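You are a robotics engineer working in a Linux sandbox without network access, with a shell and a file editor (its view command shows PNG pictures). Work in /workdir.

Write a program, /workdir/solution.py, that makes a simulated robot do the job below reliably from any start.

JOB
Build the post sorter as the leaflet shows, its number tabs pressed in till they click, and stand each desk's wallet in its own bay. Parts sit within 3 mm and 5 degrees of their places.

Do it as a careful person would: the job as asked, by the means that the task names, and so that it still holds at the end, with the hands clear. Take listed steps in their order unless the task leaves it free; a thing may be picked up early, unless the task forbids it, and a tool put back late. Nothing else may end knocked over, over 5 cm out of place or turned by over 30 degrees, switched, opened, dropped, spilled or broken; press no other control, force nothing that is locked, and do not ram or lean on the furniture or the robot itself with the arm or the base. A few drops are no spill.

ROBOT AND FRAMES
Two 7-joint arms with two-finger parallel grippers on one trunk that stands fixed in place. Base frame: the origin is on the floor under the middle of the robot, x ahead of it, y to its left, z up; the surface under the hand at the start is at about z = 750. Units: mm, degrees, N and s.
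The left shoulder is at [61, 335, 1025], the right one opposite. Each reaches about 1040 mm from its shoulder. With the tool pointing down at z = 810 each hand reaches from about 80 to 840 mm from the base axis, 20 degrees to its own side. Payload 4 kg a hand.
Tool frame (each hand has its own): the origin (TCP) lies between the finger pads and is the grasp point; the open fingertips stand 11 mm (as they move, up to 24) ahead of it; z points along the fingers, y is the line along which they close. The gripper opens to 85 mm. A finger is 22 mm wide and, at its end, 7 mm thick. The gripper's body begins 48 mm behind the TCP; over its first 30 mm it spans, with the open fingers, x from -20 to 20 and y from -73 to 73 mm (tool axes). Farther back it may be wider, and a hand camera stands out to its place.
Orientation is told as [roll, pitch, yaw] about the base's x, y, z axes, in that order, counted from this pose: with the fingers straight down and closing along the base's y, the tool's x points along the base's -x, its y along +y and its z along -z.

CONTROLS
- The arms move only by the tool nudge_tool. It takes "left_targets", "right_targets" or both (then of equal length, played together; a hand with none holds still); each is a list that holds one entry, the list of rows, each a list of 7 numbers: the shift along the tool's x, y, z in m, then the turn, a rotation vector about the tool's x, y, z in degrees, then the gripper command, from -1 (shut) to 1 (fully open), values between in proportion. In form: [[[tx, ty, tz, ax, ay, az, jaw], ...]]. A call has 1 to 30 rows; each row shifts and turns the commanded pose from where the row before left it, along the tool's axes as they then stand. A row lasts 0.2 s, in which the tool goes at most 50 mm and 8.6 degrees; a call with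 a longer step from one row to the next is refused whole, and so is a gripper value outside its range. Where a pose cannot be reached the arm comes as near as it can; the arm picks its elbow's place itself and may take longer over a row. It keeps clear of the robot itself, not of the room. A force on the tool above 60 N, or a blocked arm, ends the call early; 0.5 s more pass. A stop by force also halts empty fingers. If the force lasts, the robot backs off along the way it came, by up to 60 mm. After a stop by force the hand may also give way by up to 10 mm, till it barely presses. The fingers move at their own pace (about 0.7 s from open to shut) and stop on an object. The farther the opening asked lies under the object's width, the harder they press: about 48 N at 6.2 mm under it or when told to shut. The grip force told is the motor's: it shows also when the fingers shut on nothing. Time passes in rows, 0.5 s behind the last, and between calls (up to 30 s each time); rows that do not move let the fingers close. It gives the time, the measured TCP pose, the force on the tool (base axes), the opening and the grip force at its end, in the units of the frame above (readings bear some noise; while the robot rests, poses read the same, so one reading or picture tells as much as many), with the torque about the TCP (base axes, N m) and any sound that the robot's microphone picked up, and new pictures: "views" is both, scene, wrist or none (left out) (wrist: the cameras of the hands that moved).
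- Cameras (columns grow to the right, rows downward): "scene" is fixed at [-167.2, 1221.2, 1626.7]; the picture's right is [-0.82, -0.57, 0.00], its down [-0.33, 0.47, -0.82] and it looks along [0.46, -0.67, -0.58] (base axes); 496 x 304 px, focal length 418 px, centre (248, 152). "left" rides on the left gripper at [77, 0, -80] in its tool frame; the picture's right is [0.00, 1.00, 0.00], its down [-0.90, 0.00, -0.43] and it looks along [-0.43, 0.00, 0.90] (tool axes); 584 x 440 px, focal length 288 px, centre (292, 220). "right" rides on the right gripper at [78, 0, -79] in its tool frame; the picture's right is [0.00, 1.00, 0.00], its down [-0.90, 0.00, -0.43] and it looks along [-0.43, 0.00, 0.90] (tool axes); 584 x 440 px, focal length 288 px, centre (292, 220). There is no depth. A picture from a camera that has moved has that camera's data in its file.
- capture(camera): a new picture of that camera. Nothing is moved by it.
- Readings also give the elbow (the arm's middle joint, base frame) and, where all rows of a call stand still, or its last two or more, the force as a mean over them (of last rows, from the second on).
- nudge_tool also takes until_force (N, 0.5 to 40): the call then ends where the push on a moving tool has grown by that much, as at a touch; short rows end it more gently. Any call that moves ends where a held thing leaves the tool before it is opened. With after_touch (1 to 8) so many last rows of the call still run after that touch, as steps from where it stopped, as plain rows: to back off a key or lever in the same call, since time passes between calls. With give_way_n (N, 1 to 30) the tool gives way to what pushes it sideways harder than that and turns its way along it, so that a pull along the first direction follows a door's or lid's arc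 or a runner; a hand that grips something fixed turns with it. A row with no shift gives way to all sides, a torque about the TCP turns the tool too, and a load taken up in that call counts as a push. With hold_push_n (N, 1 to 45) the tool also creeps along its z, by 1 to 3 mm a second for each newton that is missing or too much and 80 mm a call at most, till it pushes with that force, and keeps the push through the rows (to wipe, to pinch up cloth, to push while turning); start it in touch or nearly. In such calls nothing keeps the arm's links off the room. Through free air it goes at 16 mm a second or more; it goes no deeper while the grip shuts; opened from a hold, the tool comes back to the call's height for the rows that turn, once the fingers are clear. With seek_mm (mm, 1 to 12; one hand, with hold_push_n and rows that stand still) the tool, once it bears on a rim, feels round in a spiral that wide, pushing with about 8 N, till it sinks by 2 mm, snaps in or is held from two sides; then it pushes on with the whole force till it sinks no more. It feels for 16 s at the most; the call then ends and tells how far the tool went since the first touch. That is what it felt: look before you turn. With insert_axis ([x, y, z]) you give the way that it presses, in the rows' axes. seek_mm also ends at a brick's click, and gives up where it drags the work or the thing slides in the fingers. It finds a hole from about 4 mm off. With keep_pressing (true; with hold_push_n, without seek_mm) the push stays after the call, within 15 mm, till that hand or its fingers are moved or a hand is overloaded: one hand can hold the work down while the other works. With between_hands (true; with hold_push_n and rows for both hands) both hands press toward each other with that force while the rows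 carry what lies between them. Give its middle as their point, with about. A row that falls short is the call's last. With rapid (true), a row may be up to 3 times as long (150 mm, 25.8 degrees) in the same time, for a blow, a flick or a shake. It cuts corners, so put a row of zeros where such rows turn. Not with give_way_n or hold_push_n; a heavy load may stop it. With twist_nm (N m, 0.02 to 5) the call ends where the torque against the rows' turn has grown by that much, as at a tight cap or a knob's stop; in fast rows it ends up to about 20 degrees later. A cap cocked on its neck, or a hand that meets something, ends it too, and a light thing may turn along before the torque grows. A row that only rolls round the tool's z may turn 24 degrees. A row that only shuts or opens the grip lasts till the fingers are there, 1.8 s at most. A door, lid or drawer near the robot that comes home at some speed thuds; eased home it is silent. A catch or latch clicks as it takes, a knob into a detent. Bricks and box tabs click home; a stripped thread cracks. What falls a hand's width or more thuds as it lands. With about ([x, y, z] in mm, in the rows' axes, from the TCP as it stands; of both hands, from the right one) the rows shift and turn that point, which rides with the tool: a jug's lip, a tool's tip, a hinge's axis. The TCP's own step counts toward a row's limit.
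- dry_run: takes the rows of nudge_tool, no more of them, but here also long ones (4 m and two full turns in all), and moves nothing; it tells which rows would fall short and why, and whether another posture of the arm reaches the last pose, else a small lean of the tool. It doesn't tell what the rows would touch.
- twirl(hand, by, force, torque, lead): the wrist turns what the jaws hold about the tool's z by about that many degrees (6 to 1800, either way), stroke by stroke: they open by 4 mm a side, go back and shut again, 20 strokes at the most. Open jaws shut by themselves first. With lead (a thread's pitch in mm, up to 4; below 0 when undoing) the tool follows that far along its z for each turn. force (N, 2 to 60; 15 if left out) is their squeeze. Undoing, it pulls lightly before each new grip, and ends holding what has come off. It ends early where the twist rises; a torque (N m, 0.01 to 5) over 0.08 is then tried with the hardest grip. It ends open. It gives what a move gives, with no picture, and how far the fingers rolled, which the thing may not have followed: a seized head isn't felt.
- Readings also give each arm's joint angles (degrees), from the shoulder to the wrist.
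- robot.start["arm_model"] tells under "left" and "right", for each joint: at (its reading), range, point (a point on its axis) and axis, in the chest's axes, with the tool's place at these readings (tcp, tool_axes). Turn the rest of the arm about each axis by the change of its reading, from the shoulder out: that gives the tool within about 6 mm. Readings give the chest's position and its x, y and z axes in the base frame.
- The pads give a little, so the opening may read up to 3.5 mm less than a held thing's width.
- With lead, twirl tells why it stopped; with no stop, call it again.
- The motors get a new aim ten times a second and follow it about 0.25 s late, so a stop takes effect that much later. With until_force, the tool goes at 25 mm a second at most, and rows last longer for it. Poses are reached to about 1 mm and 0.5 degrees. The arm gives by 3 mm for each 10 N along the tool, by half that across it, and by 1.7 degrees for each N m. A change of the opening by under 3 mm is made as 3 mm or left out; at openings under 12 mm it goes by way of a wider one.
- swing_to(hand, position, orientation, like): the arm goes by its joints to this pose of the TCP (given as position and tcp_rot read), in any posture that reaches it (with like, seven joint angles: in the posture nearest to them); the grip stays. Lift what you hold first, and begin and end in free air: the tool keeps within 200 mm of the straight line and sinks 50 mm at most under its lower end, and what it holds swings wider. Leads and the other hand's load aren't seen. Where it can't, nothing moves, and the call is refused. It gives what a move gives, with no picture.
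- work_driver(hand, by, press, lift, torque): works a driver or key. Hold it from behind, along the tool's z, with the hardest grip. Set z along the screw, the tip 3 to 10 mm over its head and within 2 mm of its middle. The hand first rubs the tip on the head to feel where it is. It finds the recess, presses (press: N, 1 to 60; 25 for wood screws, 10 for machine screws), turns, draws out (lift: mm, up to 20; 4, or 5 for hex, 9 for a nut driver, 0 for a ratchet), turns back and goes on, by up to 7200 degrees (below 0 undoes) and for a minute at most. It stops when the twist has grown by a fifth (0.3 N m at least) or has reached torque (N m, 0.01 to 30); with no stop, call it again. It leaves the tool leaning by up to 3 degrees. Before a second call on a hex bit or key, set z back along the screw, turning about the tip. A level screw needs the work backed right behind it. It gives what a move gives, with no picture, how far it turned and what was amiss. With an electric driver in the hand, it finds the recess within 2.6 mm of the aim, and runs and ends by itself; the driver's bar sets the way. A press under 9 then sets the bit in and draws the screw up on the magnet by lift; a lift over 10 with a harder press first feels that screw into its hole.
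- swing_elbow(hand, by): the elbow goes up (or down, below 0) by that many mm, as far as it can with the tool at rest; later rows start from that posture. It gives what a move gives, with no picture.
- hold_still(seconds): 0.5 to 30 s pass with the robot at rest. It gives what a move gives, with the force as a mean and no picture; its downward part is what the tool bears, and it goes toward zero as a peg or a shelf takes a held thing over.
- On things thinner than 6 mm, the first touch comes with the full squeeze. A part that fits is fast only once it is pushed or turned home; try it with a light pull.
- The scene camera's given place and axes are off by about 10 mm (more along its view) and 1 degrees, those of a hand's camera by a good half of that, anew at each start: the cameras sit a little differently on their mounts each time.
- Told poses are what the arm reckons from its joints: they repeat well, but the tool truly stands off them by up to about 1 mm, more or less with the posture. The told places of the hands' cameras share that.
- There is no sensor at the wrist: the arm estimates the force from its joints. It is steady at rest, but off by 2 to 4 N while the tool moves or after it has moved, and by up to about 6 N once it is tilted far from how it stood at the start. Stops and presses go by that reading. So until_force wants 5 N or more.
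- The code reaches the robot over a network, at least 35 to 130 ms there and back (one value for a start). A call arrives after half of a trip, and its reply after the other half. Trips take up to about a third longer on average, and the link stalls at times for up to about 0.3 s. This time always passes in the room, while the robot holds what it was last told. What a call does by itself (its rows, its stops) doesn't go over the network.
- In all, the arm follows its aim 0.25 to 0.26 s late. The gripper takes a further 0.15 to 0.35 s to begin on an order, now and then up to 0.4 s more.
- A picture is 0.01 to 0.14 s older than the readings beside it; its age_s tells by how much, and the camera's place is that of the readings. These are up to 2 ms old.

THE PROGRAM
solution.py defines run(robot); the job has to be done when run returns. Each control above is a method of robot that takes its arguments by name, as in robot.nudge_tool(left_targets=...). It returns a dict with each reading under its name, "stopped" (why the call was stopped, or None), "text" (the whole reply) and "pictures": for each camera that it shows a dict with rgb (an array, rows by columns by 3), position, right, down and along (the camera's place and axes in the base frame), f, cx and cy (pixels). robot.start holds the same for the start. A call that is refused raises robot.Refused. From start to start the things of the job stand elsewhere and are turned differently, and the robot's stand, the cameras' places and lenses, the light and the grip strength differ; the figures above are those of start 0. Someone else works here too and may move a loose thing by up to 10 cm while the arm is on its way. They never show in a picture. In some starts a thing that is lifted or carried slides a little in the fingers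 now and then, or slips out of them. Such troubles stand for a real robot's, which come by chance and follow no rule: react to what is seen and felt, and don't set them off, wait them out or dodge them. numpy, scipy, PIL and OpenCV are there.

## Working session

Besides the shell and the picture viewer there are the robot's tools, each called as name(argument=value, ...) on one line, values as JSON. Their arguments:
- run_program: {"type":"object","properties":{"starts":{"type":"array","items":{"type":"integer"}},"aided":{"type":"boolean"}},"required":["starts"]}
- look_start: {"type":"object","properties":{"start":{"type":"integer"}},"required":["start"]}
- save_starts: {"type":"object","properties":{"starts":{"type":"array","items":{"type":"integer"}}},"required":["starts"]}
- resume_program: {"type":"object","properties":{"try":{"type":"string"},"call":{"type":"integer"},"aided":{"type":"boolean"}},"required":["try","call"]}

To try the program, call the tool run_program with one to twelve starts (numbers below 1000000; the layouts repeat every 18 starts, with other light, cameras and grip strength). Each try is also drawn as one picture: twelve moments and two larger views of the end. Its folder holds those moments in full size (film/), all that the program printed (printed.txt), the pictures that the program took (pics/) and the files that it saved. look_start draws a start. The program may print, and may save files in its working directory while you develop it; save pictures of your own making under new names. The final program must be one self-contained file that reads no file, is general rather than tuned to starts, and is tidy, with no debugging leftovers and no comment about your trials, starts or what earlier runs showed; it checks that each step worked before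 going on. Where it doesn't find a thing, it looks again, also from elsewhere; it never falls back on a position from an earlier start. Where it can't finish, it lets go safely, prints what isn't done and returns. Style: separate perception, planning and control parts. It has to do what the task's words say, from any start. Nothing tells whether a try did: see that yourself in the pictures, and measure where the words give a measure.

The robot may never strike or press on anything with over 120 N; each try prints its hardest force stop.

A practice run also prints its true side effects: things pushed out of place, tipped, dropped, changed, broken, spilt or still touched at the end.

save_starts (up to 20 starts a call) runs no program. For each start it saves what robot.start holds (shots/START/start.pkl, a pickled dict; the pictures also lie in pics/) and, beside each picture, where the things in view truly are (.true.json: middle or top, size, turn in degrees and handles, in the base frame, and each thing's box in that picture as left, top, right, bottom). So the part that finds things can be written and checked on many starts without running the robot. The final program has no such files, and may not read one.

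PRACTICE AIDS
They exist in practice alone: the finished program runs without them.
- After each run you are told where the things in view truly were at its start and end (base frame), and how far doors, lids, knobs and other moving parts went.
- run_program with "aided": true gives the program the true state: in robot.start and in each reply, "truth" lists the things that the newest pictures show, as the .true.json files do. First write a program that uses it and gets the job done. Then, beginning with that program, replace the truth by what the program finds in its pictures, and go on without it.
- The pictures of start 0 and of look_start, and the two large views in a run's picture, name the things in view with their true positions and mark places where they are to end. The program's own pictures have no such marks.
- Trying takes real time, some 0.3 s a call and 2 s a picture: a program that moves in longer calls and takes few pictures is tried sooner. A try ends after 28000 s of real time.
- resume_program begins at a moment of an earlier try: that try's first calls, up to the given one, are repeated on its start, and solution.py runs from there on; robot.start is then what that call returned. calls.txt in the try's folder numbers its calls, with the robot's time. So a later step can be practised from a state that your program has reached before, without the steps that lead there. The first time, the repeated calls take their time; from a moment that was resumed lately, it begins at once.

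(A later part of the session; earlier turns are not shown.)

```bash
cd /workdir && cat src/00_head.py src/10_shapes.py src/20_perception.py
```

```text
"""Builds the post sorter as its leaflet shows and stands the wallets in their bays.

The left hand does the work with its own camera; the right hand is parked.
Parts of this file: geometry, the things' shapes, perception, planning, control, the job.
Units are mm, degrees and N. A pose is a 4 x 4 matrix.
"""
import contextlib
import copy
import functools
import itertools
from dataclasses import dataclass

import cv2
import numpy as np
from scipy import ndimage
from scipy.optimize import least_squares, linear_sum_assignment
from scipy.spatial.transform import Rotation


class Trouble(Exception):
    """A step did not work out."""


# ======================================================================================
# Geometry
# ======================================================================================

def shift(x=0.0, y=0.0, z=0.0):
    pose = np.eye(4)
    pose[:3, 3] = x, y, z
    return pose


def turn(x=0.0, y=0.0, z=0.0):
    """The turn by a rotation vector."""
    pose = np.eye(4)
    pose[:3, :3] = cv2.Rodrigues(np.radians([x, y, z]))[0]
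    return pose


def place(x, y, z, yaw):
    return shift(x, y, z) @ turn(z=yaw)


def nudge(step):
    """The pose for six numbers: a shift and a rotation vector."""
    return shift(*step[:3]) @ turn(*step[3:6])


def step_of(pose):
    """The six numbers of a pose: the inverse of nudge."""
    return np.r_[pose[:3, 3], Rotation.from_matrix(pose[:3, :3]).as_rotvec(degrees=True)]


def inverse(pose):
    back = np.eye(4)
    back[:3, :3] = pose[:3, :3].T
    back[:3, 3] = -pose[:3, :3].T @ pose[:3, 3]
    return back


def apply(pose, points):
    return np.asarray(points, float) @ pose[:3, :3].T + pose[:3, 3]


def wrap(angle, period=360.0):
    return (angle + period / 2) % period - period / 2


def yaw_of(pose):
    """The twist of a pose about the vertical."""
    return np.degrees(np.arctan2(pose[1, 0] - pose[0, 1], pose[0, 0] + pose[1, 1]))


def distance(a, b):
    return float(np.linalg.norm(a[:3, 3] - b[:3, 3]))


def angle_between(a, b):
    return float(np.linalg.norm(step_of(inverse(a) @ b)[3:]))


def at_height(pose, z):
    return shift(z=z - pose[2, 3]) @ pose


DOWN = np.diag([-1.0, 1.0, -1.0, 1.0])  # the tool with its fingers straight down
CORNERS = np.array(list(itertools.product((-1, 1), repeat=3)))


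@dataclass
class Box:
    pose: np.ndarray
    half: np.ndarray

    @staticmethod
    def spanning(x, y, z):
        low, high = np.sort([x, y, z], axis=1).T.astype(float)
        return Box(shift(*(low + high) / 2), (high - low) / 2)

    def moved(self, pose):
        return Box(pose @ self.pose, self.half)

    def grown(self, by):
        return Box(self.pose, self.half + by)

    def gap_to(self, points):
        """Signed distance of points from the box."""
        out = np.abs(apply(inverse(self.pose), points)) - self.half
        return np.linalg.norm(np.maximum(out, 0), axis=-1) + np.minimum(out.max(-1), 0)

    def hides(self, eye, points):
        """Which points lie behind the box as seen from eye."""
        back = inverse(self.pose)
        start = apply(back, eye)
        ray = apply(back, points) - start
        ray[np.abs(ray) < 1e-9] = 1e-9
        a, b = (-self.half - start) / ray, (self.half - start) / ray
        enter, leave = np.minimum(a, b).max(-1), np.maximum(a, b).min(-1)
        return (enter < leave) & (enter < 1) & (leave > 0)


def moved(boxes, pose):
    return [box.moved(pose) for box in boxes]
# ======================================================================================
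# The things' shapes, and their places on the base as the leaflet shows them
# ======================================================================================

TABLE = 750.0
DESKS = ("red", "orange", "yellow", "green", "blue", "purple")  # 007 to 012, left to right
PITCH = 42.0  # from bay to bay
DECK = 19.5  # the base's upper face above the table


class Shape:
    """A solid made of boxes, and samples of the edges that show in a picture.

    An outline is (corners, sign): with sign 1 the picture is darker to the left of the way
    along the corners, as seen from above; with 0 that is not known.
    """

    def __init__(self, boxes, outlines, spacing=4.0):
        self.boxes, self.outlines = boxes, outlines
        points, tangents, signs = [], [], []
        for corners, sign in outlines:
            for a, b in itertools.pairwise(np.array(corners, float)):
                length = np.linalg.norm(b - a)
                end = min(1.5 / length, 0.35)
                for share in np.linspace(end, 1 - end, max(3, round(length / spacing))):
                    points.append(a + share * (b - a))
                    tangents.append((b - a) / length)
                    signs.append(sign)
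        self.points, self.tangents, self.signs = map(np.array, (points, tangents, signs))
        ways = np.abs(self.tangents.reshape(-1, 3)).argmax(1)
        self.weights = np.bincount(ways)[ways] ** -0.7  # the few edges across a long thing count more

    @staticmethod
    def joined(parts):
        """One shape from pairs of a shape and its pose, without the outlines of holes that are filled."""
        boxes, outlines = [], []
        for shape, pose in parts[::-1]:
            for corners, sign in shape.outlines:
                corners = apply(pose, corners)
                if all(box.gap_to(corners).max() > 1.5 for box in boxes):
                    outlines.append((corners, sign))
            boxes += moved(shape.boxes, pose)
        return Shape(boxes, outlines)


def rectangle(x, y, z, sign=0):
    corners = [(x[0], y[0]), (x[1], y[0]), (x[1], y[1]), (x[0], y[1]), (x[0], y[0])]
    return [(*corner, z) for corner in corners], sign


def around(middle, size):
    return middle - size / 2, middle + size / 2


def box_outlines(x, y, z):
    posts = [([(a, b, z[0]), (a, b, z[1])], 0) for a in x for b in y]
    return [rectangle(x, y, z[0]), rectangle(x, y, z[1]), *posts]


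def block(x, y, z, spacing=4.0):
    return Shape([Box.spanning(x, y, z)], box_outlines(x, y, z), spacing)


def base_shape():
    """Origin on the table under its middle, x to the right, y to the back."""
    x, y, lip, stops = around(0, 280), around(0, 246), around(-80, 5.3), around(93.6, 4.3)
    boxes = [Box.spanning(x, y, (0, DECK)), Box.spanning(x, lip, (0, 31.6))]
    outlines = [rectangle(x, y, DECK), rectangle(x, lip, 31.6)]
    for k in range(-3, 4):
        outlines.append(rectangle(around(k * PITCH, 6.4 if abs(k) == 3 else 4.3), (-51, 69), DECK, 1))
    for k in np.arange(6) - 2.5:
        outlines.append(rectangle(around(k * PITCH, 24.4), around(-108, 10.5), DECK, 1))
        outlines.append(rectangle(around(k * PITCH, 27), stops, 31.6))
        boxes.append(Box.spanning(around(k * PITCH, 27), stops, (0, 31.6)))
    return Shape(boxes, outlines)


def plate_shape(thickness):
    """Origin on the top edge, halfway along the plate; y to the high end."""
    x = around(0, thickness)
    runs = [((-96.5, -45.6), (-41, 0), (76.5, 0)), ((77, -8), (90, -8)), ((90.4, 0), (96.3, 0))]
    outlines = [([(side, y, z) for y, z in run], 0) for side in x for run in runs]
    outlines += [([(x[0], y, z), (x[1], y, z)], 0) for y, z in (*runs[0], *runs[2])]
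    slope = Box.spanning(x, (-71.8, 0), (-36, 0)).moved(shift(0, -41, 0) @ turn(x=39.4))
    boxes = [Box.spanning(x, (-41, 76.3), (-94, 0)), Box.spanning(x, (76.3, 96.5), (-94, -8)),
             Box.spanning(x, (-96.5, -41), (-94, -45.6)), Box.spanning(x, (90.4, 96.5), (-8, 0)),
             Box.spanning(x, (-71.5, 47.5), (-109, -94)), slope]
    return Shape(boxes, outlines)


def rail_shape():
    """Origin in the middle of the top face, which is brighter than the shadows beside it."""
    x, y, z = around(0, 276), around(0, 12), (-26, 0)
    sides = [([(138 * way, -6 * way, 0), (-138 * way, -6 * way, 0)], 1) for way in (-1, 1)]
    ends = [([(end, -6, 0), (end, 6, 0), (end, 6, -26), (end, -6, -26), (end, -6, 0)], 0) for end in x]
    return Shape([Box.spanning(x, y, z)], sides + ends)


def stand_shape():
    """The wooden stand for the tabs; origin on the table under its middle."""
    x, y = around(0, 200), around(0, 84)
    holes = [rectangle(around(a, 25.6), around(b, 11.6), STAND_TOP, 1) for a, b in STAND_HOLES]
    return Shape([Box.spanning(x, y, (0, STAND_TOP))], [rectangle(x, y, STAND_TOP), *holes])


def desk_shape():
    """The desk's front right corner: x to the back along the gap to the next desk."""
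    edges = [([(0, -150, 0), (0, -4, 0), (140, -4, 0)], 1), ([(140, 4, 0), (0, 4, 0), (0, 200, 0)], 1)]
    return Shape([Box.spanning((148, 800), (-6, 6), (0, 200))], edges)  # the box is the partition


def tab_shape():
    """Origin in the middle of the head, x along its width, y through its faces, z up."""
    parts = (around(0, 34), around(0, 14), around(0, 21)), (around(0, 23.6), around(0, 9.6), (-20.5, -10.5))
    head, tongue = (box_outlines(*part) for part in parts)
    return Shape([Box.spanning(*part) for part in parts], head + tongue[:1] + tongue[2:], spacing=2.0)


STAND_TOP = 13.0
STAND_HOLES = [(x, y) for x in (-66, 0, 66) for y in (-24, 24)]
BASE, STAND, DESK, TAB = base_shape(), stand_shape(), desk_shape(), tab_shape()
DIVIDER, END_WALL = plate_shape(4), plate_shape(6)
RAIL = rail_shape()
WALLET = block(around(0, 14), around(0, 161.5), (-114, 0))  # origin in the middle of the top face
PLATE_RACK = block(around(0, 230), around(-6, 180), (0, 17.7))
WALLET_RACK = block(around(0, 236), around(0, 184), (0, 30))
PLATE_SEATS = [shift(33 * k, 0, 113) for k in range(-3, 4)]  # in their rack
WALLET_SEATS = [shift(38 * k, 0, 118) for k in np.arange(6) - 2.5]

END_WALLS = {f"{side} end wall": shift(PITCH * k, 20.6, 114.7) for side, k in (("left", -3), ("right", 3))}
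DIVIDERS = {f"divider {k + 3}": shift(PITCH * k, 20.6, 114.7) for k in range(-2, 3)}
RAIL_PLACE = shift(0, 103.9, 124.7)
SOCKETS = {desk: shift(PITCH * (k - 2.5), -108, DECK + 10.5) for k, desk in enumerate(DESKS)}
BAYS = {desk: shift(PITCH * (k - 2.5), 7, DECK + 114) for k, desk in enumerate(DESKS)}


def tab_corners(pose):
    return np.concatenate([apply(pose @ box.pose, box.half * CORNERS) for box in TAB.boxes])


def resting(tab_pose, floor):
    return shift(z=floor - tab_corners(tab_pose)[:, 2].min()) @ tab_pose


def is_upright(tab_pose):
    return tab_pose[2, 2] > 0.95


def is_lying(tab_pose):
    return abs(tab_pose[2, 1]) > 0.995


def fingertip(width):
    """How far the fingertips stand ahead of the tool's origin at an opening."""
    return float(np.interp(width, (0, 20, 45, 65, 85), (24.3, 24, 22, 18, 11)))


def fingers(width):
    """The fingers and their links as boxes in the tool's frame, for an opening."""
    half, tip = width / 2, fingertip(width)
    knuckle = np.interp(width, (0, 45, 85), (63, 69, 75))
    boxes = []
    for side in (-1, 1):
        for x, y, z in ((11, (half, half + 6.5), (tip - 7, tip)),
                        (11, (half, half + 13), (tip - 38, tip - 7)),
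                        (13.5, (half, min(half + 34, knuckle)), (tip - 58, tip - 38)),
                        (13.5, (half, min(half + 50, knuckle)), (tip - 72, tip - 58)),
                        (13.5, (half, knuckle), (-90, tip - 72)),
                        (20, (half / 2, half + 24), (-90, tip - 50))):
            boxes.append(Box.spanning((-x, x), (side * y[0], side * y[1]), z))
    return boxes


PALM = [Box.spanning((-38, 38), (-45, 45), (-140, -85)),
        Box.spanning((-57, 98), (-20, 20), (-120, -85)),  # with the camera
        Box.spanning((-46, 80), (-46, 46), (-170, -140)),
        Box.spanning((-46, 46), (-46, 46), (-350, -170))]  # the wrist


@dataclass(eq=False)
class Thing:
    name: str
    shape: Shape
    pose: np.ndarray
    carrier: "Thing" = None  # what it stands in
    is_lost: bool = False  # then pose tells only where to look first

    @property
    def boxes(self):
        return [] if self.is_lost else moved(self.shape.boxes, self.pose)


class World:
    """Where the things are believed to be."""

    def __init__(self):
        self.things = {}

    def __getitem__(self, name):
        return self.things[name]

    def add(self, name, shape, pose, carrier=None):
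        thing = self.things.setdefault(name, Thing(name, shape, pose))
        thing.pose, thing.carrier, thing.is_lost = pose, carrier, False
        return thing

    def boxes(self, *but):
        return [box for thing in self.things.values() if thing not in but for box in thing.boxes]

    def riders(self, carrier):
        return [thing for thing in self.things.values() if thing.carrier is carrier]

    def shape_of(self, group):
        """The shape of several things together, in the frame of the first."""
        return Shape.joined([(thing.shape, inverse(group[0].pose) @ thing.pose) for thing in group])

    def move(self, carrier, pose):
        for thing in self.riders(carrier):
            thing.pose = pose @ inverse(carrier.pose) @ thing.pose
        carrier.pose = pose
# ======================================================================================
# Perception: pictures, and shapes matched to their edges
# ======================================================================================

FLAT = (0, 1, 5)  # the ways in which a thing on the table can move: along x and y, about z


def sample(image, pixels):
    pixels = pixels.astype(np.float32)
    return cv2.remap(image, pixels[..., 0], pixels[..., 1], cv2.INTER_LINEAR,
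                     borderMode=cv2.BORDER_REPLICATE)


class View:
    """A picture from the hand's camera."""

    def __init__(self, picture, tool, width, mount, grey):
        self.rgb = cv2.GaussianBlur(picture["rgb"].astype(np.float32), (0, 0), 0.6)
        self.focal = picture["f"]
        self.centre = np.array([picture["cx"], picture["cy"]]) - 0.5
        self.told = shift(*picture["position"])
        axes = np.stack([picture["right"], picture["down"], picture["along"]], 1)
        self.told[:3, :3] = Rotation.from_matrix(axes).as_matrix()
        self.mount, self.grey = mount, grey
        self.tool = tool
        self.fingers = [box.grown(1.5) for box in moved(fingers(width), tool)]
        slopes = np.linalg.norm(np.diff(self.rgb[:230], axis=1), axis=2) / np.sqrt(3)
        self.faint = max(1.2, 2.0 * float(np.percentile(slopes, 40)))  # weaker edges are grain

    @property
    def camera(self):
        return self.told @ self.mount

    @property
    def eye(self):
        return self.camera[:3, 3]

    def project(self, points, camera=None):
        local = apply(inverse(self.camera if camera is None else camera), points)
        return local[..., :2] / np.maximum(local[..., 2:], 1) * self.focal + self.centre

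    def on_level(self, pixels, z):
        """Where the pixels' rays meet the height z."""
        flat = (np.asarray(pixels, float) - self.centre) / self.focal
        rays = np.concatenate([flat, np.ones_like(flat[..., :1])], -1) @ self.camera[:3, :3].T
        return self.eye + rays * (z - self.eye[2]) / np.minimum(rays[..., 2:], -0.05)

    def in_frame(self, pixels, border=4):
        size = np.array(self.rgb.shape[1::-1])
        return ((pixels > border) & (pixels < size - 1 - border)).all(-1)

    def shows(self, points, boxes=()):
        """Which points are in the picture and behind neither the fingers nor the boxes."""
        seen, eye = self.in_frame(self.project(points)), self.eye
        for box in [*self.fingers, *boxes]:
            seen[seen] = ~box.hides(eye, points[seen])
        return seen

    def colour_at(self, points):
        return np.median(sample(self.rgb, self.project(points)[None])[0], axis=0)


def drawn_edges(view, points, tangents):
    """Where edge samples lie in a view, and the ways along and across them."""
    pixels = view.project(points)
    along = view.project(points + 0.1 * tangents) - pixels
    along /= np.linalg.norm(along, axis=1, keepdims=True) + 1e-9
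    return pixels, along, np.stack([-along[:, 1], along[:, 0]], 1)


def find_edges(view, points, tangents, signs, reach):
    """Searches across each edge sample: the pixels found, the ways across, and which were found."""
    pixels, along, across = drawn_edges(view, points, tangents)
    steps = np.arange(-reach - 7, reach + 7.01, 0.5)
    grid = pixels[:, None] + across[:, None] * steps[:, None]
    profile = sum(sample(view.rgb, grid + k * along[:, None]) for k in (-1.5, 0, 1.5)) / 3
    slope = profile[:, 2:] - profile[:, :-2]
    slope = (slope - np.median(slope, axis=1, keepdims=True))[:, 12:-12]  # less that of soft shadows
    steps = steps[14:-14]
    strength = np.where(signs[:, None] == 0, np.linalg.norm(slope, axis=2) / np.sqrt(3),
                        slope.mean(2) * signs[:, None])
    before, middle, after = strength[:, :-2], strength[:, 1:-1], strength[:, 2:]
    peaks = (middle >= before) & (middle > after) & (middle > view.faint)
    nearness = np.exp(-(steps / reach) ** 2)
    best = np.argmax(peaks * nearness * np.sqrt(np.abs(middle)), axis=1)
    rows = np.arange(len(points))
    before, middle, after = before[rows, best], middle[rows, best], after[rows, best]
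    offset = steps[best] + 0.25 * (before - after) / np.minimum(before - 2 * middle + after, -1e-6)
    return pixels + across * offset[:, None], across, peaks[rows, best]


def visible(view, shape, pose, blockers):
    """The numbers of the shape's edge samples that ought to show in the view."""
    own = [box.grown(-0.3) for box in moved(shape.boxes, pose)]
    return np.flatnonzero(view.shows(apply(pose, shape.points), [*own, *blockers]))


def edge_matches(view, shape, pose, chosen, reach):
    """Of the chosen edge samples those that are found in the view: numbers, pixels, ways across."""
    if not len(chosen):
        return chosen, np.zeros((0, 2)), np.zeros((0, 2))
    points, tangents = apply(pose, shape.points[chosen]), shape.tangents[chosen] @ pose[:3, :3].T
    pixels, across, found = find_edges(view, points, tangents, shape.signs[chosen], reach)
    return chosen[found], pixels[found], across[found]


def misses(view, shape, match, pose, camera=None):
    numbers, pixels, across = match
    return ((view.project(apply(pose, shape.points[numbers]), camera) - pixels) * across).sum(1)


def support(views, shape, pose, blockers=(), least=0.15):
    """The share of the shape's visible edges that the pictures bear out.

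    It drops where less than the share least of all its edges can be seen.
    """
    good = total = 0
    for view in views:
        chosen = visible(view, shape, pose, blockers)
        match = edge_matches(view, shape, pose, chosen, 2)
        good += shape.weights[match[0]] @ (np.abs(misses(view, shape, match, pose)) < 1)
        total += shape.weights[chosen].sum()
    return good / max(total, least * shape.weights.sum())


def variations(pose, free, axes=None):
    """A function from values to poses near pose.

    free tells which of the three shifts and three turns, along the axes given, the values are.
    """
    pivot = np.eye(4) if axes is None else axes.copy()
    pivot[:3, 3] = pose[:3, 3]
    rest = inverse(pivot) @ pose

    def posed(values):
        step = np.zeros(6)
        step[list(free)] = values
        return pivot @ nudge(step) @ rest

    return posed


def fit(views, shape, pose, blockers=(), free=FLAT, axes=None, reaches=(5, 3, 2)):
    """The pose near the given one at which the shape's edges lie on those in the pictures."""
    chosen = [visible(view, shape, pose, blockers) for view in views]
    for reach in reaches:
        posed = variations(pose, free, axes)
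        matches = [edge_matches(view, shape, pose, numbers, reach) for view, numbers in zip(views, chosen)]

        def errors(values):
            trial = posed(values)
            return np.concatenate([0.1 * values, *(misses(view, shape, match, trial)
                                                   for view, match in zip(views, matches))])

        pose = posed(least_squares(errors, np.zeros(len(free)), loss="cauchy",
                                   f_scale=max(0.4, reach / 4), max_nfev=8, ftol=1e-3).x)
    return pose


def calibrate(views, base):
    """Finds how the camera sits on the hand from several views of the base, and moves both to fit.

    Returns the views that bore the result out.
    """
    mount = views[0].mount
    found = [(view, *locate([view], BASE, base.pose, 30, 4, free=(0, 1, 2, 5))) for view in views]
    base.pose = at_height(base.pose, TABLE)
    for _ in range(4):
        used = [(view, edge_matches(view, BASE, pose, visible(view, BASE, pose, ()), 2))
                for view, pose, share in found if share > 0.8]
        posed = variations(base.pose, FLAT)

        def errors(values):
            pose, trial = posed(values[6:]), mount @ nudge(values[:6])
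            usual = step_of(trial) / (2, 2, 2, 0.2, 0.2, 0.2)
            return np.concatenate([usual, *(misses(view, BASE, match, pose, view.told @ trial)
                                            for view, match in used)])

        values = least_squares(errors, np.zeros(9), loss="soft_l1", f_scale=0.5, x_scale="jac").x
        base.pose = posed(values[6:])
        mount[:] = mount @ nudge(values[:6])
        poses = [fit([view], BASE, base.pose) for view in views]
        found = [(view, pose, support([view], BASE, pose)) for view, pose in zip(views, poses)]
    return [view for view, pose, share in found if share > 0.8 and distance(pose, base.pose) < 2]


def locate(views, shape, guess, reach, turning, blockers=(), free=FLAT):
    """The best pose of a level shape within reach and turning of a guess, and its support."""
    yaws = yaw_of(guess) + np.arange(-turning, turning + 0.1, 2.0)
    poses = [fit(views, shape, pose, blockers, free)
             for pose in search(views[0], shape, guess[2, 3], guess[:2, 3], reach, yaws)]
    return max(((pose, support(views, shape, pose, blockers)) for pose in poses), key=lambda pair: pair[1])


def search(view, shape, z, middle, reach, yaws, count=3, cell=2.5):
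    """The likeliest level poses of a shape with its origin at height z, within reach of middle."""
    usable = np.abs(shape.tangents[:, 2]) < 0.7
    for box in shape.boxes:
        usable &= box.gap_to(shape.points + (0, 0, 1)) > 0.3
    crosswise = np.abs(shape.tangents[:, 0]) > 0.7
    groups = np.flatnonzero(usable & crosswise), np.flatnonzero(usable & ~crosswise)
    chosen = np.concatenate([group[np.linspace(0, len(group) - 1, min(80, 3 * len(group))).astype(int)]
                             for group in groups])
    points, signs = shape.points[chosen], shape.signs[chosen]
    heights = np.round((points[:, 2] - points[:, 2].max()) / 8) * 8 + points[:, 2].max()
    facing = np.degrees(np.arctan2(-shape.tangents[chosen, 0], shape.tangents[chosen, 1]))
    rim = int(np.linalg.norm(points[:, :2], axis=1).max() / cell) + 2
    inner = int(reach / cell)
    axis = np.arange(-inner - rim, inner + rim + 1) * cell
    x, y = np.meshgrid(middle[0] + axis, middle[1] + axis, indexing="ij")
    maps = {height: edge_maps(view, np.stack([x, y, np.full_like(x, z + height)], -1))
            for height in set(heights)}
    size = 2 * inner + 1
    best, best_yaw = np.zeros((size, size), np.uint16), np.zeros((size, size))
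    for yaw in yaws:
        corners = np.round(apply(turn(z=yaw), points)[:, :2] / cell).astype(int) + rim
        ways = np.round((facing + yaw) / 22.5).astype(int) % 16
        total = np.zeros((size, size), np.uint16)
        for (i, j), way, height, sign in zip(corners, ways, heights, signs):
            total += maps[height][way if sign else 16 + way % 8][i:i + size, j:j + size]
        best_yaw[total > best] = yaw
        best = np.maximum(best, total)
    poses = []
    for _ in range(count):
        i, j = np.unravel_index(best.argmax(), best.shape)
        poses.append(place(x[i + rim, 0], y[0, j + rim], z, best_yaw[i, j]))
        best[max(i - 3, 0):i + 4, max(j - 3, 0):j + 4] = 0
    return poses


def edge_maps(view, grid):
    """For a level grid of points: how clearly the picture brightens along each of 16 ways,
    and then how clearly it changes at all along each of 8."""
    pixels = view.project(grid)
    image = sample(view.rgb, pixels)
    dx, dy = (cv2.Sobel(image, cv2.CV_32F, *order) / 8 for order in ((0, 1), (1, 0)))
    dx, dy = (slope - cv2.medianBlur(slope, 5) for slope in (dx, dy))  # less that of soft shadows
    x, y, xx, xy, yy = (one @ np.full(3, 1 / 3, np.float32) for one in (dx, dy, dx * dx, dx * dy, dy * dy))
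    size = np.sqrt(xx + yy) + 1e-6
    clear = np.clip(size / view.faint - 0.5, 0, 1.5) / 1.5 * view.in_frame(pixels)
    ways = np.float32([(np.cos(angle), np.sin(angle)) for angle in np.arange(16) * np.pi / 8])
    shares = [np.maximum(c * x + s * y, 0) / size for c, s in ways]
    shares += [np.sqrt(np.abs(c * c * xx + 2 * c * s * xy + s * s * yy)) / size for c, s in ways[:8]]
    maps = [cv2.GaussianBlur(np.float32(255 * clear * share ** 6), (0, 0), 0.7) for share in shares]
    return [one.astype(np.uint16) for one in maps]


def discover(views, shape, z, turning, blockers=(), allowed=lambda pose: True, free=FLAT):
    """Searches all that the views show for a level shape: its likely poses, the likeliest first.

    turning is half of the range of yaws in which the shape looks different.
    """
    found = []
    for view in views:
        middle = view.on_level(view.centre * (1, 0.65), z)[:2]
        reach = 0.65 * (view.eye[2] - z)
        for pose in search(view, shape, z, middle, reach, np.arange(-turning, turning, 2.0), count=4):
            pose = fit([view], shape, pose, blockers, free)
            if allowed(pose):
                found.append((support([view], shape, pose, blockers, least=0.45), pose))
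    poses = []
    for _, pose in sorted(found, key=lambda pair: -pair[0]):
        if all(distance(pose, other) > 25 for other in poses):
            poses.append(pose)
    return poses
```

```bash
cd /workdir && cat src/32_planning.py src/22_tabs.py
```

```text
# ======================================================================================
# Planning: clearance, routes and grips
# ======================================================================================

FURNITURE = [Box.spanning((0, 1300), (-1000, 1400), (TABLE - 100, TABLE)),
             Box.spanning((-300, 40), (-500, 500), (TABLE, 1500)),  # the robot's mast and shoulders
             Box.spanning((-30, 130), (265, 405), (TABLE, 1100)),
             Box.spanning((-30, 130), (-405, -265), (TABLE, 1100))]
CROSSING_HEIGHTS = (812, 830, 850, 870, 900, 930, 990, 1050)
TAB_TILTS = (0, -12, 12, -24, 24, -35, 35, -45, 45, -55, 55)
HOVER = 50  # how high over a thing the hand halts to look at it


@functools.cache
def hand(width):
    """The hand's boxes, the bulky ones with some room to spare."""
    return fingers(width) + [box.grown(4) for box in PALM]


class Obstacles:
    def __init__(self, boxes):
        self.poses = np.array([box.pose for box in boxes + FURNITURE])
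        self.halves = np.array([box.half for box in boxes + FURNITURE])

    def clearance(self, boxes, path):
        """The least gap, up to 30 mm, that the boxes leave when carried along the path."""
        poses = (np.array(path)[:, None] @ np.array([box.pose for box in boxes])).reshape(-1, 4, 4)
        halves = np.tile([box.half for box in boxes], (len(path), 1))
        middles = np.einsum("nmi,mij->nmj", poses[:, None, :3, 3] - self.poses[:, :3, 3], self.poses[:, :3, :3])
        apart = np.linalg.norm(np.maximum(np.abs(middles) - self.halves, 0), axis=2)
        i, j = np.nonzero(apart < np.linalg.norm(halves, axis=1)[:, None] + 30)
        if not len(i):
            return 30.0
        # Separating axes, in each obstacle's frame: both boxes' own and their cross products.
        own = np.einsum("nij,nik->njk", poses[i, :3, :3], self.poses[j, :3, :3])
        fixed = np.broadcast_to(np.eye(3), own.shape)
        axes = np.concatenate([fixed, own, np.cross(fixed[:, :, None], own[:, None]).reshape(-1, 9, 3)], 1)
        lengths = np.linalg.norm(axes, axis=2)
        gaps = (np.abs(np.einsum("nak,nk->na", axes, middles[i, j]))
                - np.einsum("nak,nk->na", np.abs(axes), self.halves[j])
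                - np.einsum("naj,nj->na", np.abs(np.einsum("nak,njk->naj", axes, own)), halves[i]))
        gaps = np.where(lengths > 0.05, gaps / np.maximum(lengths, 0.05), -np.inf)
        return min(float(gaps.max(1).min()), 30.0)


def shaft(pose, height=140):
    """Poses straight above one, as the hand passes them on its way down."""
    return [shift(z=z) @ pose for z in range(0, height, 10)]


@dataclass
class Route:
    legs: list  # paths: up, across, down
    end: Posture
    room: float  # the joints' least room to their limits


def plan_route(start, goal, solid, obstacles, lowest=0, descent=0):
    """The lowest way up, across and down, by descent at least, on which solid passes over the obstacles."""
    kinematics, tool = start.kinematics, start.tool
    for height in (h for h in CROSSING_HEIGHTS if h >= lowest):
        first, second = (kinematics.leaned(at_height(pose, max(height, pose[2, 3])))
                         for pose in (tool, shift(z=descent) @ goal))
        if obstacles.clearance(solid, [first, second]) < 14:
            continue
        up, down = (kinematics.path(a, b) if distance(a, b) > 0.5 else []
                    for a, b in ((tool, first), (second, goal)))
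        raised, room_up = kinematics.follow(start.joints, up[1::2] + up[-1:])
        laps, over, room = kinematics.best_laps(raised, first, second)
        if obstacles.clearance(solid, kinematics.path(first, second, laps, mm=14, degrees=6)) >= 14:
            end, room_down = kinematics.follow(over, down[1::2] + down[-1:])
            return Route([up, kinematics.path(first, second, laps), down], Posture(kinematics, end, goal),
                         min(room_up, room, room_down))
    return Route([], start, -np.inf)


def plan_detour(start, goal, solid, obstacles):
    """A route on which the fingers first turn straight down, which takes the wrist away from its dead point."""
    first = plan_route(start, straightened(at_height(start.tool, 930)), solid, obstacles)
    second = plan_route(first.end, goal, solid, obstacles)
    return Route(first.legs + second.legs, second.end,
                 min(first.room, second.room, obstacles.clearance(solid, [first.end.tool]) - 14))


def plan_way_in(start, load, goal, solid, obstacles, desk):
    """Paths that lift a load just over the stand's height and take it away from the desk's front edge."""
    lifted = shift(z=STAND_TOP + 8) @ start.tool
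    for inward in np.array([100, 80, 60]) - (inverse(desk.pose) @ load.pose)[0, 3]:
        inner = shift(*inward * desk.pose[:3, 0]) @ lifted
        if inward > 15 and obstacles.clearance(solid, line(lifted, inner, mm=8)) > 3:
            joints, room = start.kinematics.follow(start.joints, line(lifted, inner))
            if room > 5 and plan_route(Posture(start.kinematics, joints, inner), goal, solid, obstacles).room > 0:
                return [line(start.tool, lifted), line(lifted, inner)]
    return []


@dataclass
class Grip:
    tool: np.ndarray  # in the thing's frame
    width: float  # of the thing between the fingers
    opening: float  # of the fingers as they come and leave
    cost: float = 0.0
    squeeze: float = 8.0  # how much less than its width the fingers are told


@dataclass
class Carry:
    """A way to take a thing and to set it down."""
    grip: Grip
    goal: np.ndarray  # the thing, set down
    cost: float


def strain(gap, room=np.inf):
    """The cost of a tight gap and of joints near their limits."""
    return np.inf if gap <= 0 or room < 2 else 8 * max(2.5 - gap, 0) + max(14 - room, 0)


def best_carry(start, thing, grips, goals, obstacles, will_do=lambda goal: True):
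    """The cheapest way to take a thing by one of the grips to one of the goals; or None."""
    def gap_at(pose, grip):
        if not start.kinematics.within_reach(pose):
            return 0
        gap = obstacles.clearance(hand(grip.opening), [pose])
        return gap if gap <= 0 else min(obstacles.clearance(hand(grip.opening), shaft(pose)),
                                        obstacles.clearance(hand(grip.width), [pose]))

    best = Carry(None, None, np.inf)
    goals = sorted(goals, key=lambda goal: angle_between(thing.pose, goal))
    for grip in sorted(grips, key=lambda grip: grip.cost):
        def is_better(gap, room=np.inf):
            return grip.cost + strain(gap, room) < best.cost - 1

        taking = thing.pose @ grip.tool
        ends = [goal for goal in goals if is_level_grip(goal @ grip.tool)]
        if not (ends and is_better(np.inf) and is_better(gap := gap_at(taking, grip))):
            continue
        there = plan_route(start, taking, hand(grip.opening), obstacles, descent=HOVER)
        solid = hand(grip.width) + moved(thing.shape.boxes, inverse(grip.tool))
        for goal in ends:
            if is_better(gap, there.room) and is_better(gap_there := gap_at(goal @ grip.tool, grip)):
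                room = min(there.room, plan_route(there.end, goal @ grip.tool, solid, obstacles).room)
                if is_better(min(gap, gap_there), room) and will_do(goal):
                    best = Carry(grip, goal, grip.cost + strain(min(gap, gap_there), room))
    return best if best.grip else None


def is_level_grip(tool):
    """Whether the fingers come from above and close along a level line."""
    return tool[2, 2] < -0.55 and abs(tool[2, 1]) < 0.1


def grip_pose(tip, closing, tilt, width):
    """The tool with its fingertips' middle at tip, closing along a level direction, tilted about it."""
    yaw = np.degrees(np.arctan2(closing[1], closing[0])) - 90
    return place(*tip, yaw) @ DOWN @ turn(y=tilt) @ shift(z=-fingertip(width))


def plate_grips(plate):
    width = 2 * plate.shape.boxes[0].half[0]
    return [Grip(grip_pose((0, y, -34 + abs(tilt) / 4), (way, 0), tilt, width), width, width + 16,
                 cost + abs(y) / 4 + abs(tilt) / 2)
            for way, cost in ((1, 0), (-1, 8))  # the camera sees more of the plate from over its high end
            for y in (0, -25, 25) for tilt in (0, -12, 12, -24, 24)]


def rail_grips():
    return [Grip(grip_pose((x, 0, -18), (0, way), 0, 12), 12, 28, abs(x) / 10)
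            for x in (-21, 21, -63, 63) for way in (-1, 1)]


def wallet_grips():
    return [Grip(grip_pose((0, y, 9 * abs(np.sin(np.radians(tilt))) - depth), (way, 0), tilt, 14), 14, 26,
                 abs(tilt) / 4 + abs(y) / 6 + cost, squeeze=4)
            for way in (-1, 1) for tilt in (0, -15, 15, -28, 28, -40, 40) for y in (0, -35, 35)
            for depth, cost in ((23, 0), (16.5, 4))]


def face_grips():
    """Grips from straight above on an upright tab's faces, as the narrow gaps between the sockets ask."""
    return [Grip(grip_pose((0, 0, -depth), (0, way), 0, 14), 14, 14 + spare, (3 - depth) + (12 - spare))
            for way in (-1, 1) for depth in (3, 0, -3) for spare in (12, 8)]


def tab_grips(pose):
    """Grips on a resting tab from all round: on its sides, or at a cost on its corners."""
    corners = tab_corners(pose)
    floor, top = corners[:, 2].min(), corners[:, 2].max()
    side = pose[:2, np.abs(pose[2, :2]).argmin()]
    spots = [(9, 0, 0), (9, 4, 8)]  # the fingertips: how far past its middle, how high, at what cost
    if top - floor > 20:
        spots = [(9, 0, 0), (9, 11.5, 1), (-5, 0, 4), (-5, 6, 6)]
    grips = []
    for skew in range(0, 360, 15):
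        frame = turn(z=np.degrees(np.arctan2(side[1], side[0])) + skew)
        along, across = apply(inverse(frame), corners)[:, :2].T
        ends = along < along.min() + 0.5, along > along.max() - 0.5
        width, middles = np.ptp(along), [across[end].mean() for end in ends]
        if abs(middles[0] - middles[1]) > 14:
            continue
        middle = apply(frame, ((along.min() + along.max()) / 2, np.mean(middles), 0))[:2]
        for tilt, (reach, raised, cost) in itertools.product(TAB_TILTS, spots):
            heading = grip_pose((0, 0, 0), frame[:2, 0], tilt, width)[:2, 2]
            z = floor + 3 + 11 * abs(np.sin(np.radians(tilt))) + raised
            tool = inverse(pose) @ grip_pose((*(middle + reach * heading), z), frame[:2, 0], tilt, width)
            cost += 0 if skew % 180 == 0 else 4 if skew % 90 == 0 else 12
            grips += [Grip(tool, width, width + spare, cost + 12 - spare) for spare in (12, 7)]
    return grips


def touches(tab):
    """Poses in which the shut fingertips bear on top of a tab, each with a cost."""
    middle = tab.pose[:3, 3] + (0, 0, 1 / np.max(np.abs(tab.pose[2, :3]) / TAB.boxes[0].half))
    tips = np.array([(x, y, fingertip(0)) for x in (-11, 11) for y in (-6.5, 6.5)])
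    for yaw, roll, tilt in itertools.product(range(0, 360, 15), range(-36, 37, 9), (0, -4, 4, -10, 10, -22, 22)):
        turned = turn(z=yaw) @ DOWN @ turn(roll, tilt)
        corners = apply(turned, tips)
        lowest = corners[corners[:, 2] < corners[:, 2].min() + 0.3].mean(0)
        for aside in (0, -6, 6):
            yield shift(*middle - lowest) @ turned @ shift(aside), (abs(roll) + abs(tilt) + abs(aside)) / 3


def plan_drag(start, tab, world):
    """A way to slide a cornered tab under the fingertips to where it can be gripped.

    Returns the tool's pose on the tab and the shift, or None.
    """
    obstacles, desk, kinematics = Obstacles(world.boxes(tab)), world["desk"].pose, start.kinematics
    grips = [grip for grip in tab_grips(tab.pose) if grip.cost == 0 and (tab.pose @ grip.tool)[2, 2] < -0.95]

    def has_room(pose):
        return any(kinematics.within_reach(pose @ grip.tool)
                   and obstacles.clearance(hand(grip.opening + 10), [pose @ grip.tool]) > 4
                   and obstacles.clearance(hand(grip.opening), shaft(pose @ grip.tool)) > 2 for grip in grips)

    def strides(heading, count):
        return [shift(*apply(turn(z=yaw_of(desk) + heading), (12 * k, 0, 0))) for k in range(count + 1)]

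    @functools.cache
    def strides_to_room(heading):
        """How many strides that way it takes; 0 where something is in the tab's way."""
        least = min(obstacles.clearance(TAB.boxes, [shift(z=5) @ tab.pose]), 3) - 0.2
        for count, stride in enumerate(strides(heading, 24)):
            pose = stride @ tab.pose
            if (obstacles.clearance(TAB.boxes, [shift(z=5) @ pose]) < least
                    or apply(inverse(desk), pose[:3, 3])[0] < 40):
                break
            if count > 1 and has_room(pose):
                return count
        return 0

    options = []
    for tool, cost in [] if has_room(tab.pose) else touches(tab):
        if kinematics.within_reach(tool) and obstacles.clearance(hand(0), [tool]) > 0:
            for heading in filter(strides_to_room, range(0, 360, 10)):
                way = strides(heading, strides_to_room(heading))
                gap = obstacles.clearance(hand(0), [stride @ tool for stride in way[::2] + way[-1:]])
                if gap > 0 and kinematics.within_reach(way[-1] @ tool):
                    options.append((cost + 3 * max(6 - gap, 0) + len(way) / 4, tool, way[-1]))
    ways = ((tool, way) for _, tool, way in sorted(options, key=lambda option: option[0])
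            if obstacles.clearance(hand(0), shaft(tool) + shaft(way @ tool)) > 0)
    for tool, way in itertools.islice(ways, 60):
        there = plan_route(start, tool, hand(0), obstacles, descent=HOVER)
        if min(there.room, kinematics.follow(there.end.joints, line(tool, way @ tool))[1]) > 5:
            return tool, way
    return None


def both_ways(goal):
    return [goal, goal @ turn(z=180)]


def places_on_stand(world, tab, rests):
    """Free places on the stand's top for a tab that rests with one of those turns."""
    others = Obstacles(world.boxes(tab, world["stand"]))
    poses = [resting(world["stand"].pose @ place(x, 0, 0, yaw) @ rest, TABLE + STAND_TOP)
             for x in (-33, 33) for yaw in range(0, 360, 30) for rest in rests]
    return [pose for pose in poses if others.clearance(TAB.boxes, [pose]) > 5]


def leads_to(goals, start, obstacles, most):
    """A test for a tab's pose: whether a carry that costs less than most takes it from there to a goal."""
    known = {}

    def test(pose):
        if pose.tobytes() not in known:
            grips = [grip for grip in tab_grips(pose) if grip.cost < most]
            carry = best_carry(start, Thing("tab", TAB, pose), grips, goals, obstacles)
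            known[pose.tobytes()] = carry is not None and carry.cost < most
        return known[pose.tobytes()]

    return test


def viewing_pose(eye, target, yaw):
    """The tool's pose with its camera at eye, so that target shows clear of the fingers."""
    lean = np.eye(4)
    lean[:3, :3] = Rotation.align_vectors([np.subtract(target, eye)], [(0, 0, -1)])[0].as_matrix()
    return shift(*eye) @ lean @ turn(z=yaw) @ DOWN @ turn(y=12) @ shift(-77, 0, 80)


def eyes_above(shoulder, target, heights):
    """Places for the camera over a point, the most direct first."""
    inward = (shoulder - target) * (1, 1, 0)
    inward /= np.linalg.norm(inward)
    return [target + height * (back * inward + (0, 0, 1))
            for height in heights for back in (0, 0.2, -0.2, 0.45, 0.8)]


def plan_view(start, solid, target, eyes, yaw, blockers, obstacles):
    """A route to a pose from which the camera sees target, from the first of the eyes that will do."""
    rim = target + 20 * CORNERS * (1, 1, 0)
    for hidden, eye in itertools.product((0, 0.6, 1), eyes):
        if np.any([box.hides(eye, rim) for box in blockers + FURNITURE], axis=0).mean() > hidden:
            continue
        for step in (0, 45, -45, 90, -90, 135, -135, 180):
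            pose = viewing_pose(eye, target, yaw + step)
            if start.kinematics.within_reach(pose) and obstacles.clearance(solid, shaft(pose)) > 12:
                route = plan_route(start, pose, solid, obstacles)
                if route.room > 8:
                    return route
    return None
# ======================================================================================
# Perception: colours, and tabs matched to their outlines
# ======================================================================================

PAINTS = {"red": (4, 0.66), "orange": (23, 0.75), "yellow": (44, 0.74), "green": (127, 0.41),
          "blue": (217, 0.6), "purple": (274, 0.45), "navy": (237, 0.42), "wood": (32, 0.45),
          "grey": (0, 0.0)}  # hue and saturation, where the base counts as grey

# The turns with which a tab can rest on a level face.
LYING, UPRIGHT = turn(x=90), np.eye(4)
RESTS = [LYING, UPRIGHT, turn(y=90), turn(x=180)]


def paint_distances(rgb, grey, sheen=0.0):
    """How far the colours in an array lie from each of the paints, which sheen may pale by that share."""
    hsv = cv2.cvtColor(np.float32((rgb + 1) / grey).reshape(1, -1, 3), cv2.COLOR_RGB2HSV)
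    tints = (hsv[..., 1] * np.exp(1j * np.radians(hsv[..., 0]))).reshape(rgb.shape[:-1])
    distances = {}
    for name, (hue, saturation) in PAINTS.items():
        turned = tints * np.exp(-1j * np.radians(hue))
        palest = saturation * (1 - sheen * (0.3 if name in ("orange", "yellow", "wood") else 1))
        distances[name] = np.abs(turned - np.clip(turned.real, palest, saturation))
    return distances


def top_paint(view, pose):
    """How far the colour of a plate's or wallet's top edge lies from each of the paints."""
    return paint_distances(view.colour_at(apply(pose, [(0, y, 0) for y in range(-30, 71, 10)])), view.grey)


def paint_map(view, name):
    """How surely each pixel shows that paint, from 0 to 1; print on it counts as paint."""
    distances = paint_distances(view.rgb, view.grey, sheen=0.3)
    lead = np.min([d for other, d in distances.items() if other not in (name, "navy")], axis=0) - distances[name]
    sure = np.clip(0.5 + lead / 0.25, 0, 1) * np.clip(view.rgb.max(2) / (0.1 * view.grey.mean()) - 1, 0, 1)
    solid = ndimage.binary_fill_holes(ndimage.binary_closing(sure > 0.35, iterations=2))
    return np.maximum(sure, ndimage.binary_erosion(solid))


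def covered(view, pixels, boxes):
    """At which pixels one of the boxes shows."""
    ends, hit = view.on_level(pixels, TABLE - 50), np.zeros(len(pixels), bool)
    for box in boxes:
        hit[~hit] = box.hides(view.eye, ends[~hit])
    return hit


def coloured_patches(view, paint, blockers):
    """The middle pixels of the patches of paint that are about as large as a tab."""
    rows, columns = np.nonzero(paint > 0.5)
    free = ~covered(view, np.c_[columns, rows], [*view.fingers, *(box.grown(3) for box in blockers)])
    mask = np.zeros(paint.shape, np.uint8)
    mask[rows[free], columns[free]] = 1
    _, _, stats, middles = cv2.connectedComponentsWithStats(ndimage.binary_opening(mask).astype(np.uint8))
    depths = (view.on_level(middles, TABLE + 15) - view.eye) @ view.camera[:3, 2]
    areas = stats[:, cv2.CC_STAT_AREA] * (depths / view.focal) ** 2
    return middles[1:][(areas[1:] > 150) & (areas[1:] < 2200)]


class Patch:
    """The part of a paint map round a point, to which a tab's outline can be matched."""

    def __init__(self, view, paint, point, world, sunk=False):
        self.view = view
        self.boxes = TAB.boxes[:1] if sunk else TAB.boxes  # in a hole only the head shows
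        radius = 34 * view.focal / np.linalg.norm(point - view.eye)
        steps = np.arange(-int(radius), radius, 1 + radius // 45)
        offsets = np.stack(np.meshgrid(steps, steps), -1).reshape(-1, 2)
        pixels = np.round(view.project(point)) + offsets[np.hypot(*offsets.T) < radius]
        pixels = pixels[view.in_frame(pixels, 0)]
        self.pixels = pixels[~covered(view, pixels, [*view.fingers, *hiders(world)])]
        self.paint = paint[self.pixels[:, 1].astype(int), self.pixels[:, 0].astype(int)]

    def outline(self, pose):
        """How much of each pixel a tab with that pose would cover."""
        outside = []
        for box in self.boxes:
            corners = self.view.project(apply(pose @ box.pose, box.half * CORNERS))
            hull = corners[cv2.convexHull(corners.astype(np.float32), returnPoints=False)[:, 0]]
            sides = np.roll(hull, -1, axis=0) - hull
            normals = sides[:, ::-1] * (1, -1) / (np.linalg.norm(sides, axis=1, keepdims=True) + 1e-9)
            outside.append((self.pixels @ normals.T - (hull * normals).sum(1)).max(1))
        return 0.5 - 0.5 * np.tanh(np.min(outside, axis=0) + 0.2)

    def overlap(self, pose):
        outline = self.outline(pose)
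        return np.minimum(outline, self.paint).sum() / max(np.maximum(outline, self.paint).sum(), 50)

    def middle(self, weights):
        return np.average(self.pixels, axis=0, weights=weights + 1e-9)

    def guesses(self, rest, floor):
        """Poses with all yaws for a tab that rests with that turn at the height floor, the likeliest first."""
        middle = self.middle(self.paint)
        poses = [resting(turn(z=yaw) @ rest, floor) for yaw in range(0, 360, 15)]
        for pose in poses:
            pose[:3, 3] = self.view.on_level(middle, pose[2, 3])
            pose[:3, 3] = self.view.on_level(2 * middle - self.middle(self.outline(pose)), pose[2, 3])
        return sorted(poses, key=self.overlap, reverse=True)


def match_tab(patches, pose, world, free=FLAT):
    """The tab's pose near the given one that fits paint and edges best, and how well, from 0 to 1."""
    posed, views = variations(pose, free), [patch.view for patch in patches]
    others = [box for thing in world.things.values() if thing.shape is not TAB for box in thing.boxes]

    def errors(values):
        trial = posed(values)
        return np.concatenate([0.02 * values, *(patch.outline(trial) - patch.paint for patch in patches)])

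    pose = posed(least_squares(errors, np.zeros(len(free)), max_nfev=20, ftol=1e-4).x)
    pose = fit(views, TAB, pose, others, free, reaches=(3, 2))
    return pose, (np.mean([patch.overlap(pose) for patch in patches]) + support(views, TAB, pose, others)) / 2


def floor_under(point, world):
    """The height of what a tab would rest on there."""
    tops = [TABLE + top for name, top in (("stand", STAND_TOP), ("base", DECK))
            if world[name].boxes[0].gap_to([*point[:2], TABLE + 5]) < 0]
    return max([TABLE, *tops])


def is_over_desk(point, world):
    return apply(inverse(world["desk"].pose), point)[0] > -5


def hiders(world):
    """The boxes of the things that may hide a tab or bear its colours."""
    return [box for thing in world.things.values() if thing.shape not in (TAB, STAND, BASE)
            for box in thing.boxes]


def spot_tab(view, desk, world):
    """The best match for a desk's tab anywhere in a view: its pose, and how good it is."""
    paint, matches = paint_map(view, desk), [(None, 0.0)]
    holes = [world["stand"].pose @ shift(x, y, STAND_TOP + 10.5) for x, y in STAND_HOLES]
    holes.append(world["base"].pose @ SOCKETS[desk])
    for pixel in coloured_patches(view, paint, hiders(world))[:3]:
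        point = view.on_level(pixel, TABLE + 15)
        if not is_over_desk(point, world):
            continue
        for hole in holes:
            if np.linalg.norm(view.on_level(pixel, hole[2, 3])[:2] - hole[:2, 3]) < 10:
                pose, score = match_tab([Patch(view, paint, point, world, sunk=True)], hole, world)
                matches.append((pose, score + (0.03 if distance(pose, hole) < 2.5 else -0.2)))
        patch, floors = Patch(view, paint, point, world), {floor_under(point + 15 * way, world) for way in CORNERS}
        for floor, rest in itertools.product(floors, RESTS):
            for guess in patch.guesses(rest, floor)[:3 if rest is LYING else 1]:
                pose, score = match_tab([patch], guess, world)
                is_rare = rest is not LYING and rest is not UPRIGHT
                matches.append((pose, score - 0.05 * is_rare - 0.2 * (floor != floor_under(pose[:3, 3], world))))
    return max(matches, key=lambda match: match[1])


def rematch_tab(views, desk, pose, world):
    """Matches a tab that is expected to lie as pose tells, but for a small shift and twist."""
    point = pose[:3, 3]
    sunk = is_upright(pose) and point[2] < floor_under(point, world) + 15
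    return match_tab([Patch(view, paint_map(view, desk), point, world, sunk) for view in views], pose, world)


def study_tab(views, desk, point, world):
    """The pose of a tab near a point from views from several sides, however it lies, and how well it fits."""
    paints = [paint_map(view, desk) for view in views]
    for _ in range(3):
        patches = [Patch(view, paint, point, world) for view, paint in zip(views, paints)]
        patches = [patch for patch in patches if (patch.paint > 0.5).sum() > 60]
        if len(patches) < 2:
            return None, 0.0
        point = least_squares(lambda point: np.concatenate(
            [patch.view.project(point) - patch.middle(patch.paint > 0.5) for patch in patches]), point).x
    guesses = [shift(*point) @ turn(z=yaw) @ turn(x=tip) @ turn(y=spin) @ shift(z=3.5)
               for tip, step in ((90, 360), (60, 60), (30, 36), (0, 30))
               for yaw in range(0, 360, step) for spin in (0, 30, 60)]
    guesses.sort(key=lambda pose: -sum(patch.overlap(pose) for patch in patches))
    for _ in range(2):  # its outline is nearly square, so the best match is then tried in all four turns
        pose, score = max((match_tab(patches, guess, world, range(6)) for guess in guesses[:4]),
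                          key=lambda match: match[1])
        guesses = [pose @ shift(z=-3.5) @ turn(y=spin) @ shift(z=3.5) for spin in range(0, 360, 90)]
    settled = [resting(pose, floor_under(corner, world)) for corner in tab_corners(pose)]
    matches = [(next((one for one in settled if distance(one, pose) < 4), pose), score - 0.04)]
    views = [patch.view for patch in patches]
    for flat, score in (spot_tab(view, desk, world) for view in views):
        if score > 0.6:
            matches.append(rematch_tab(views, desk, flat, world))
    return max(matches, key=lambda match: match[1])
```

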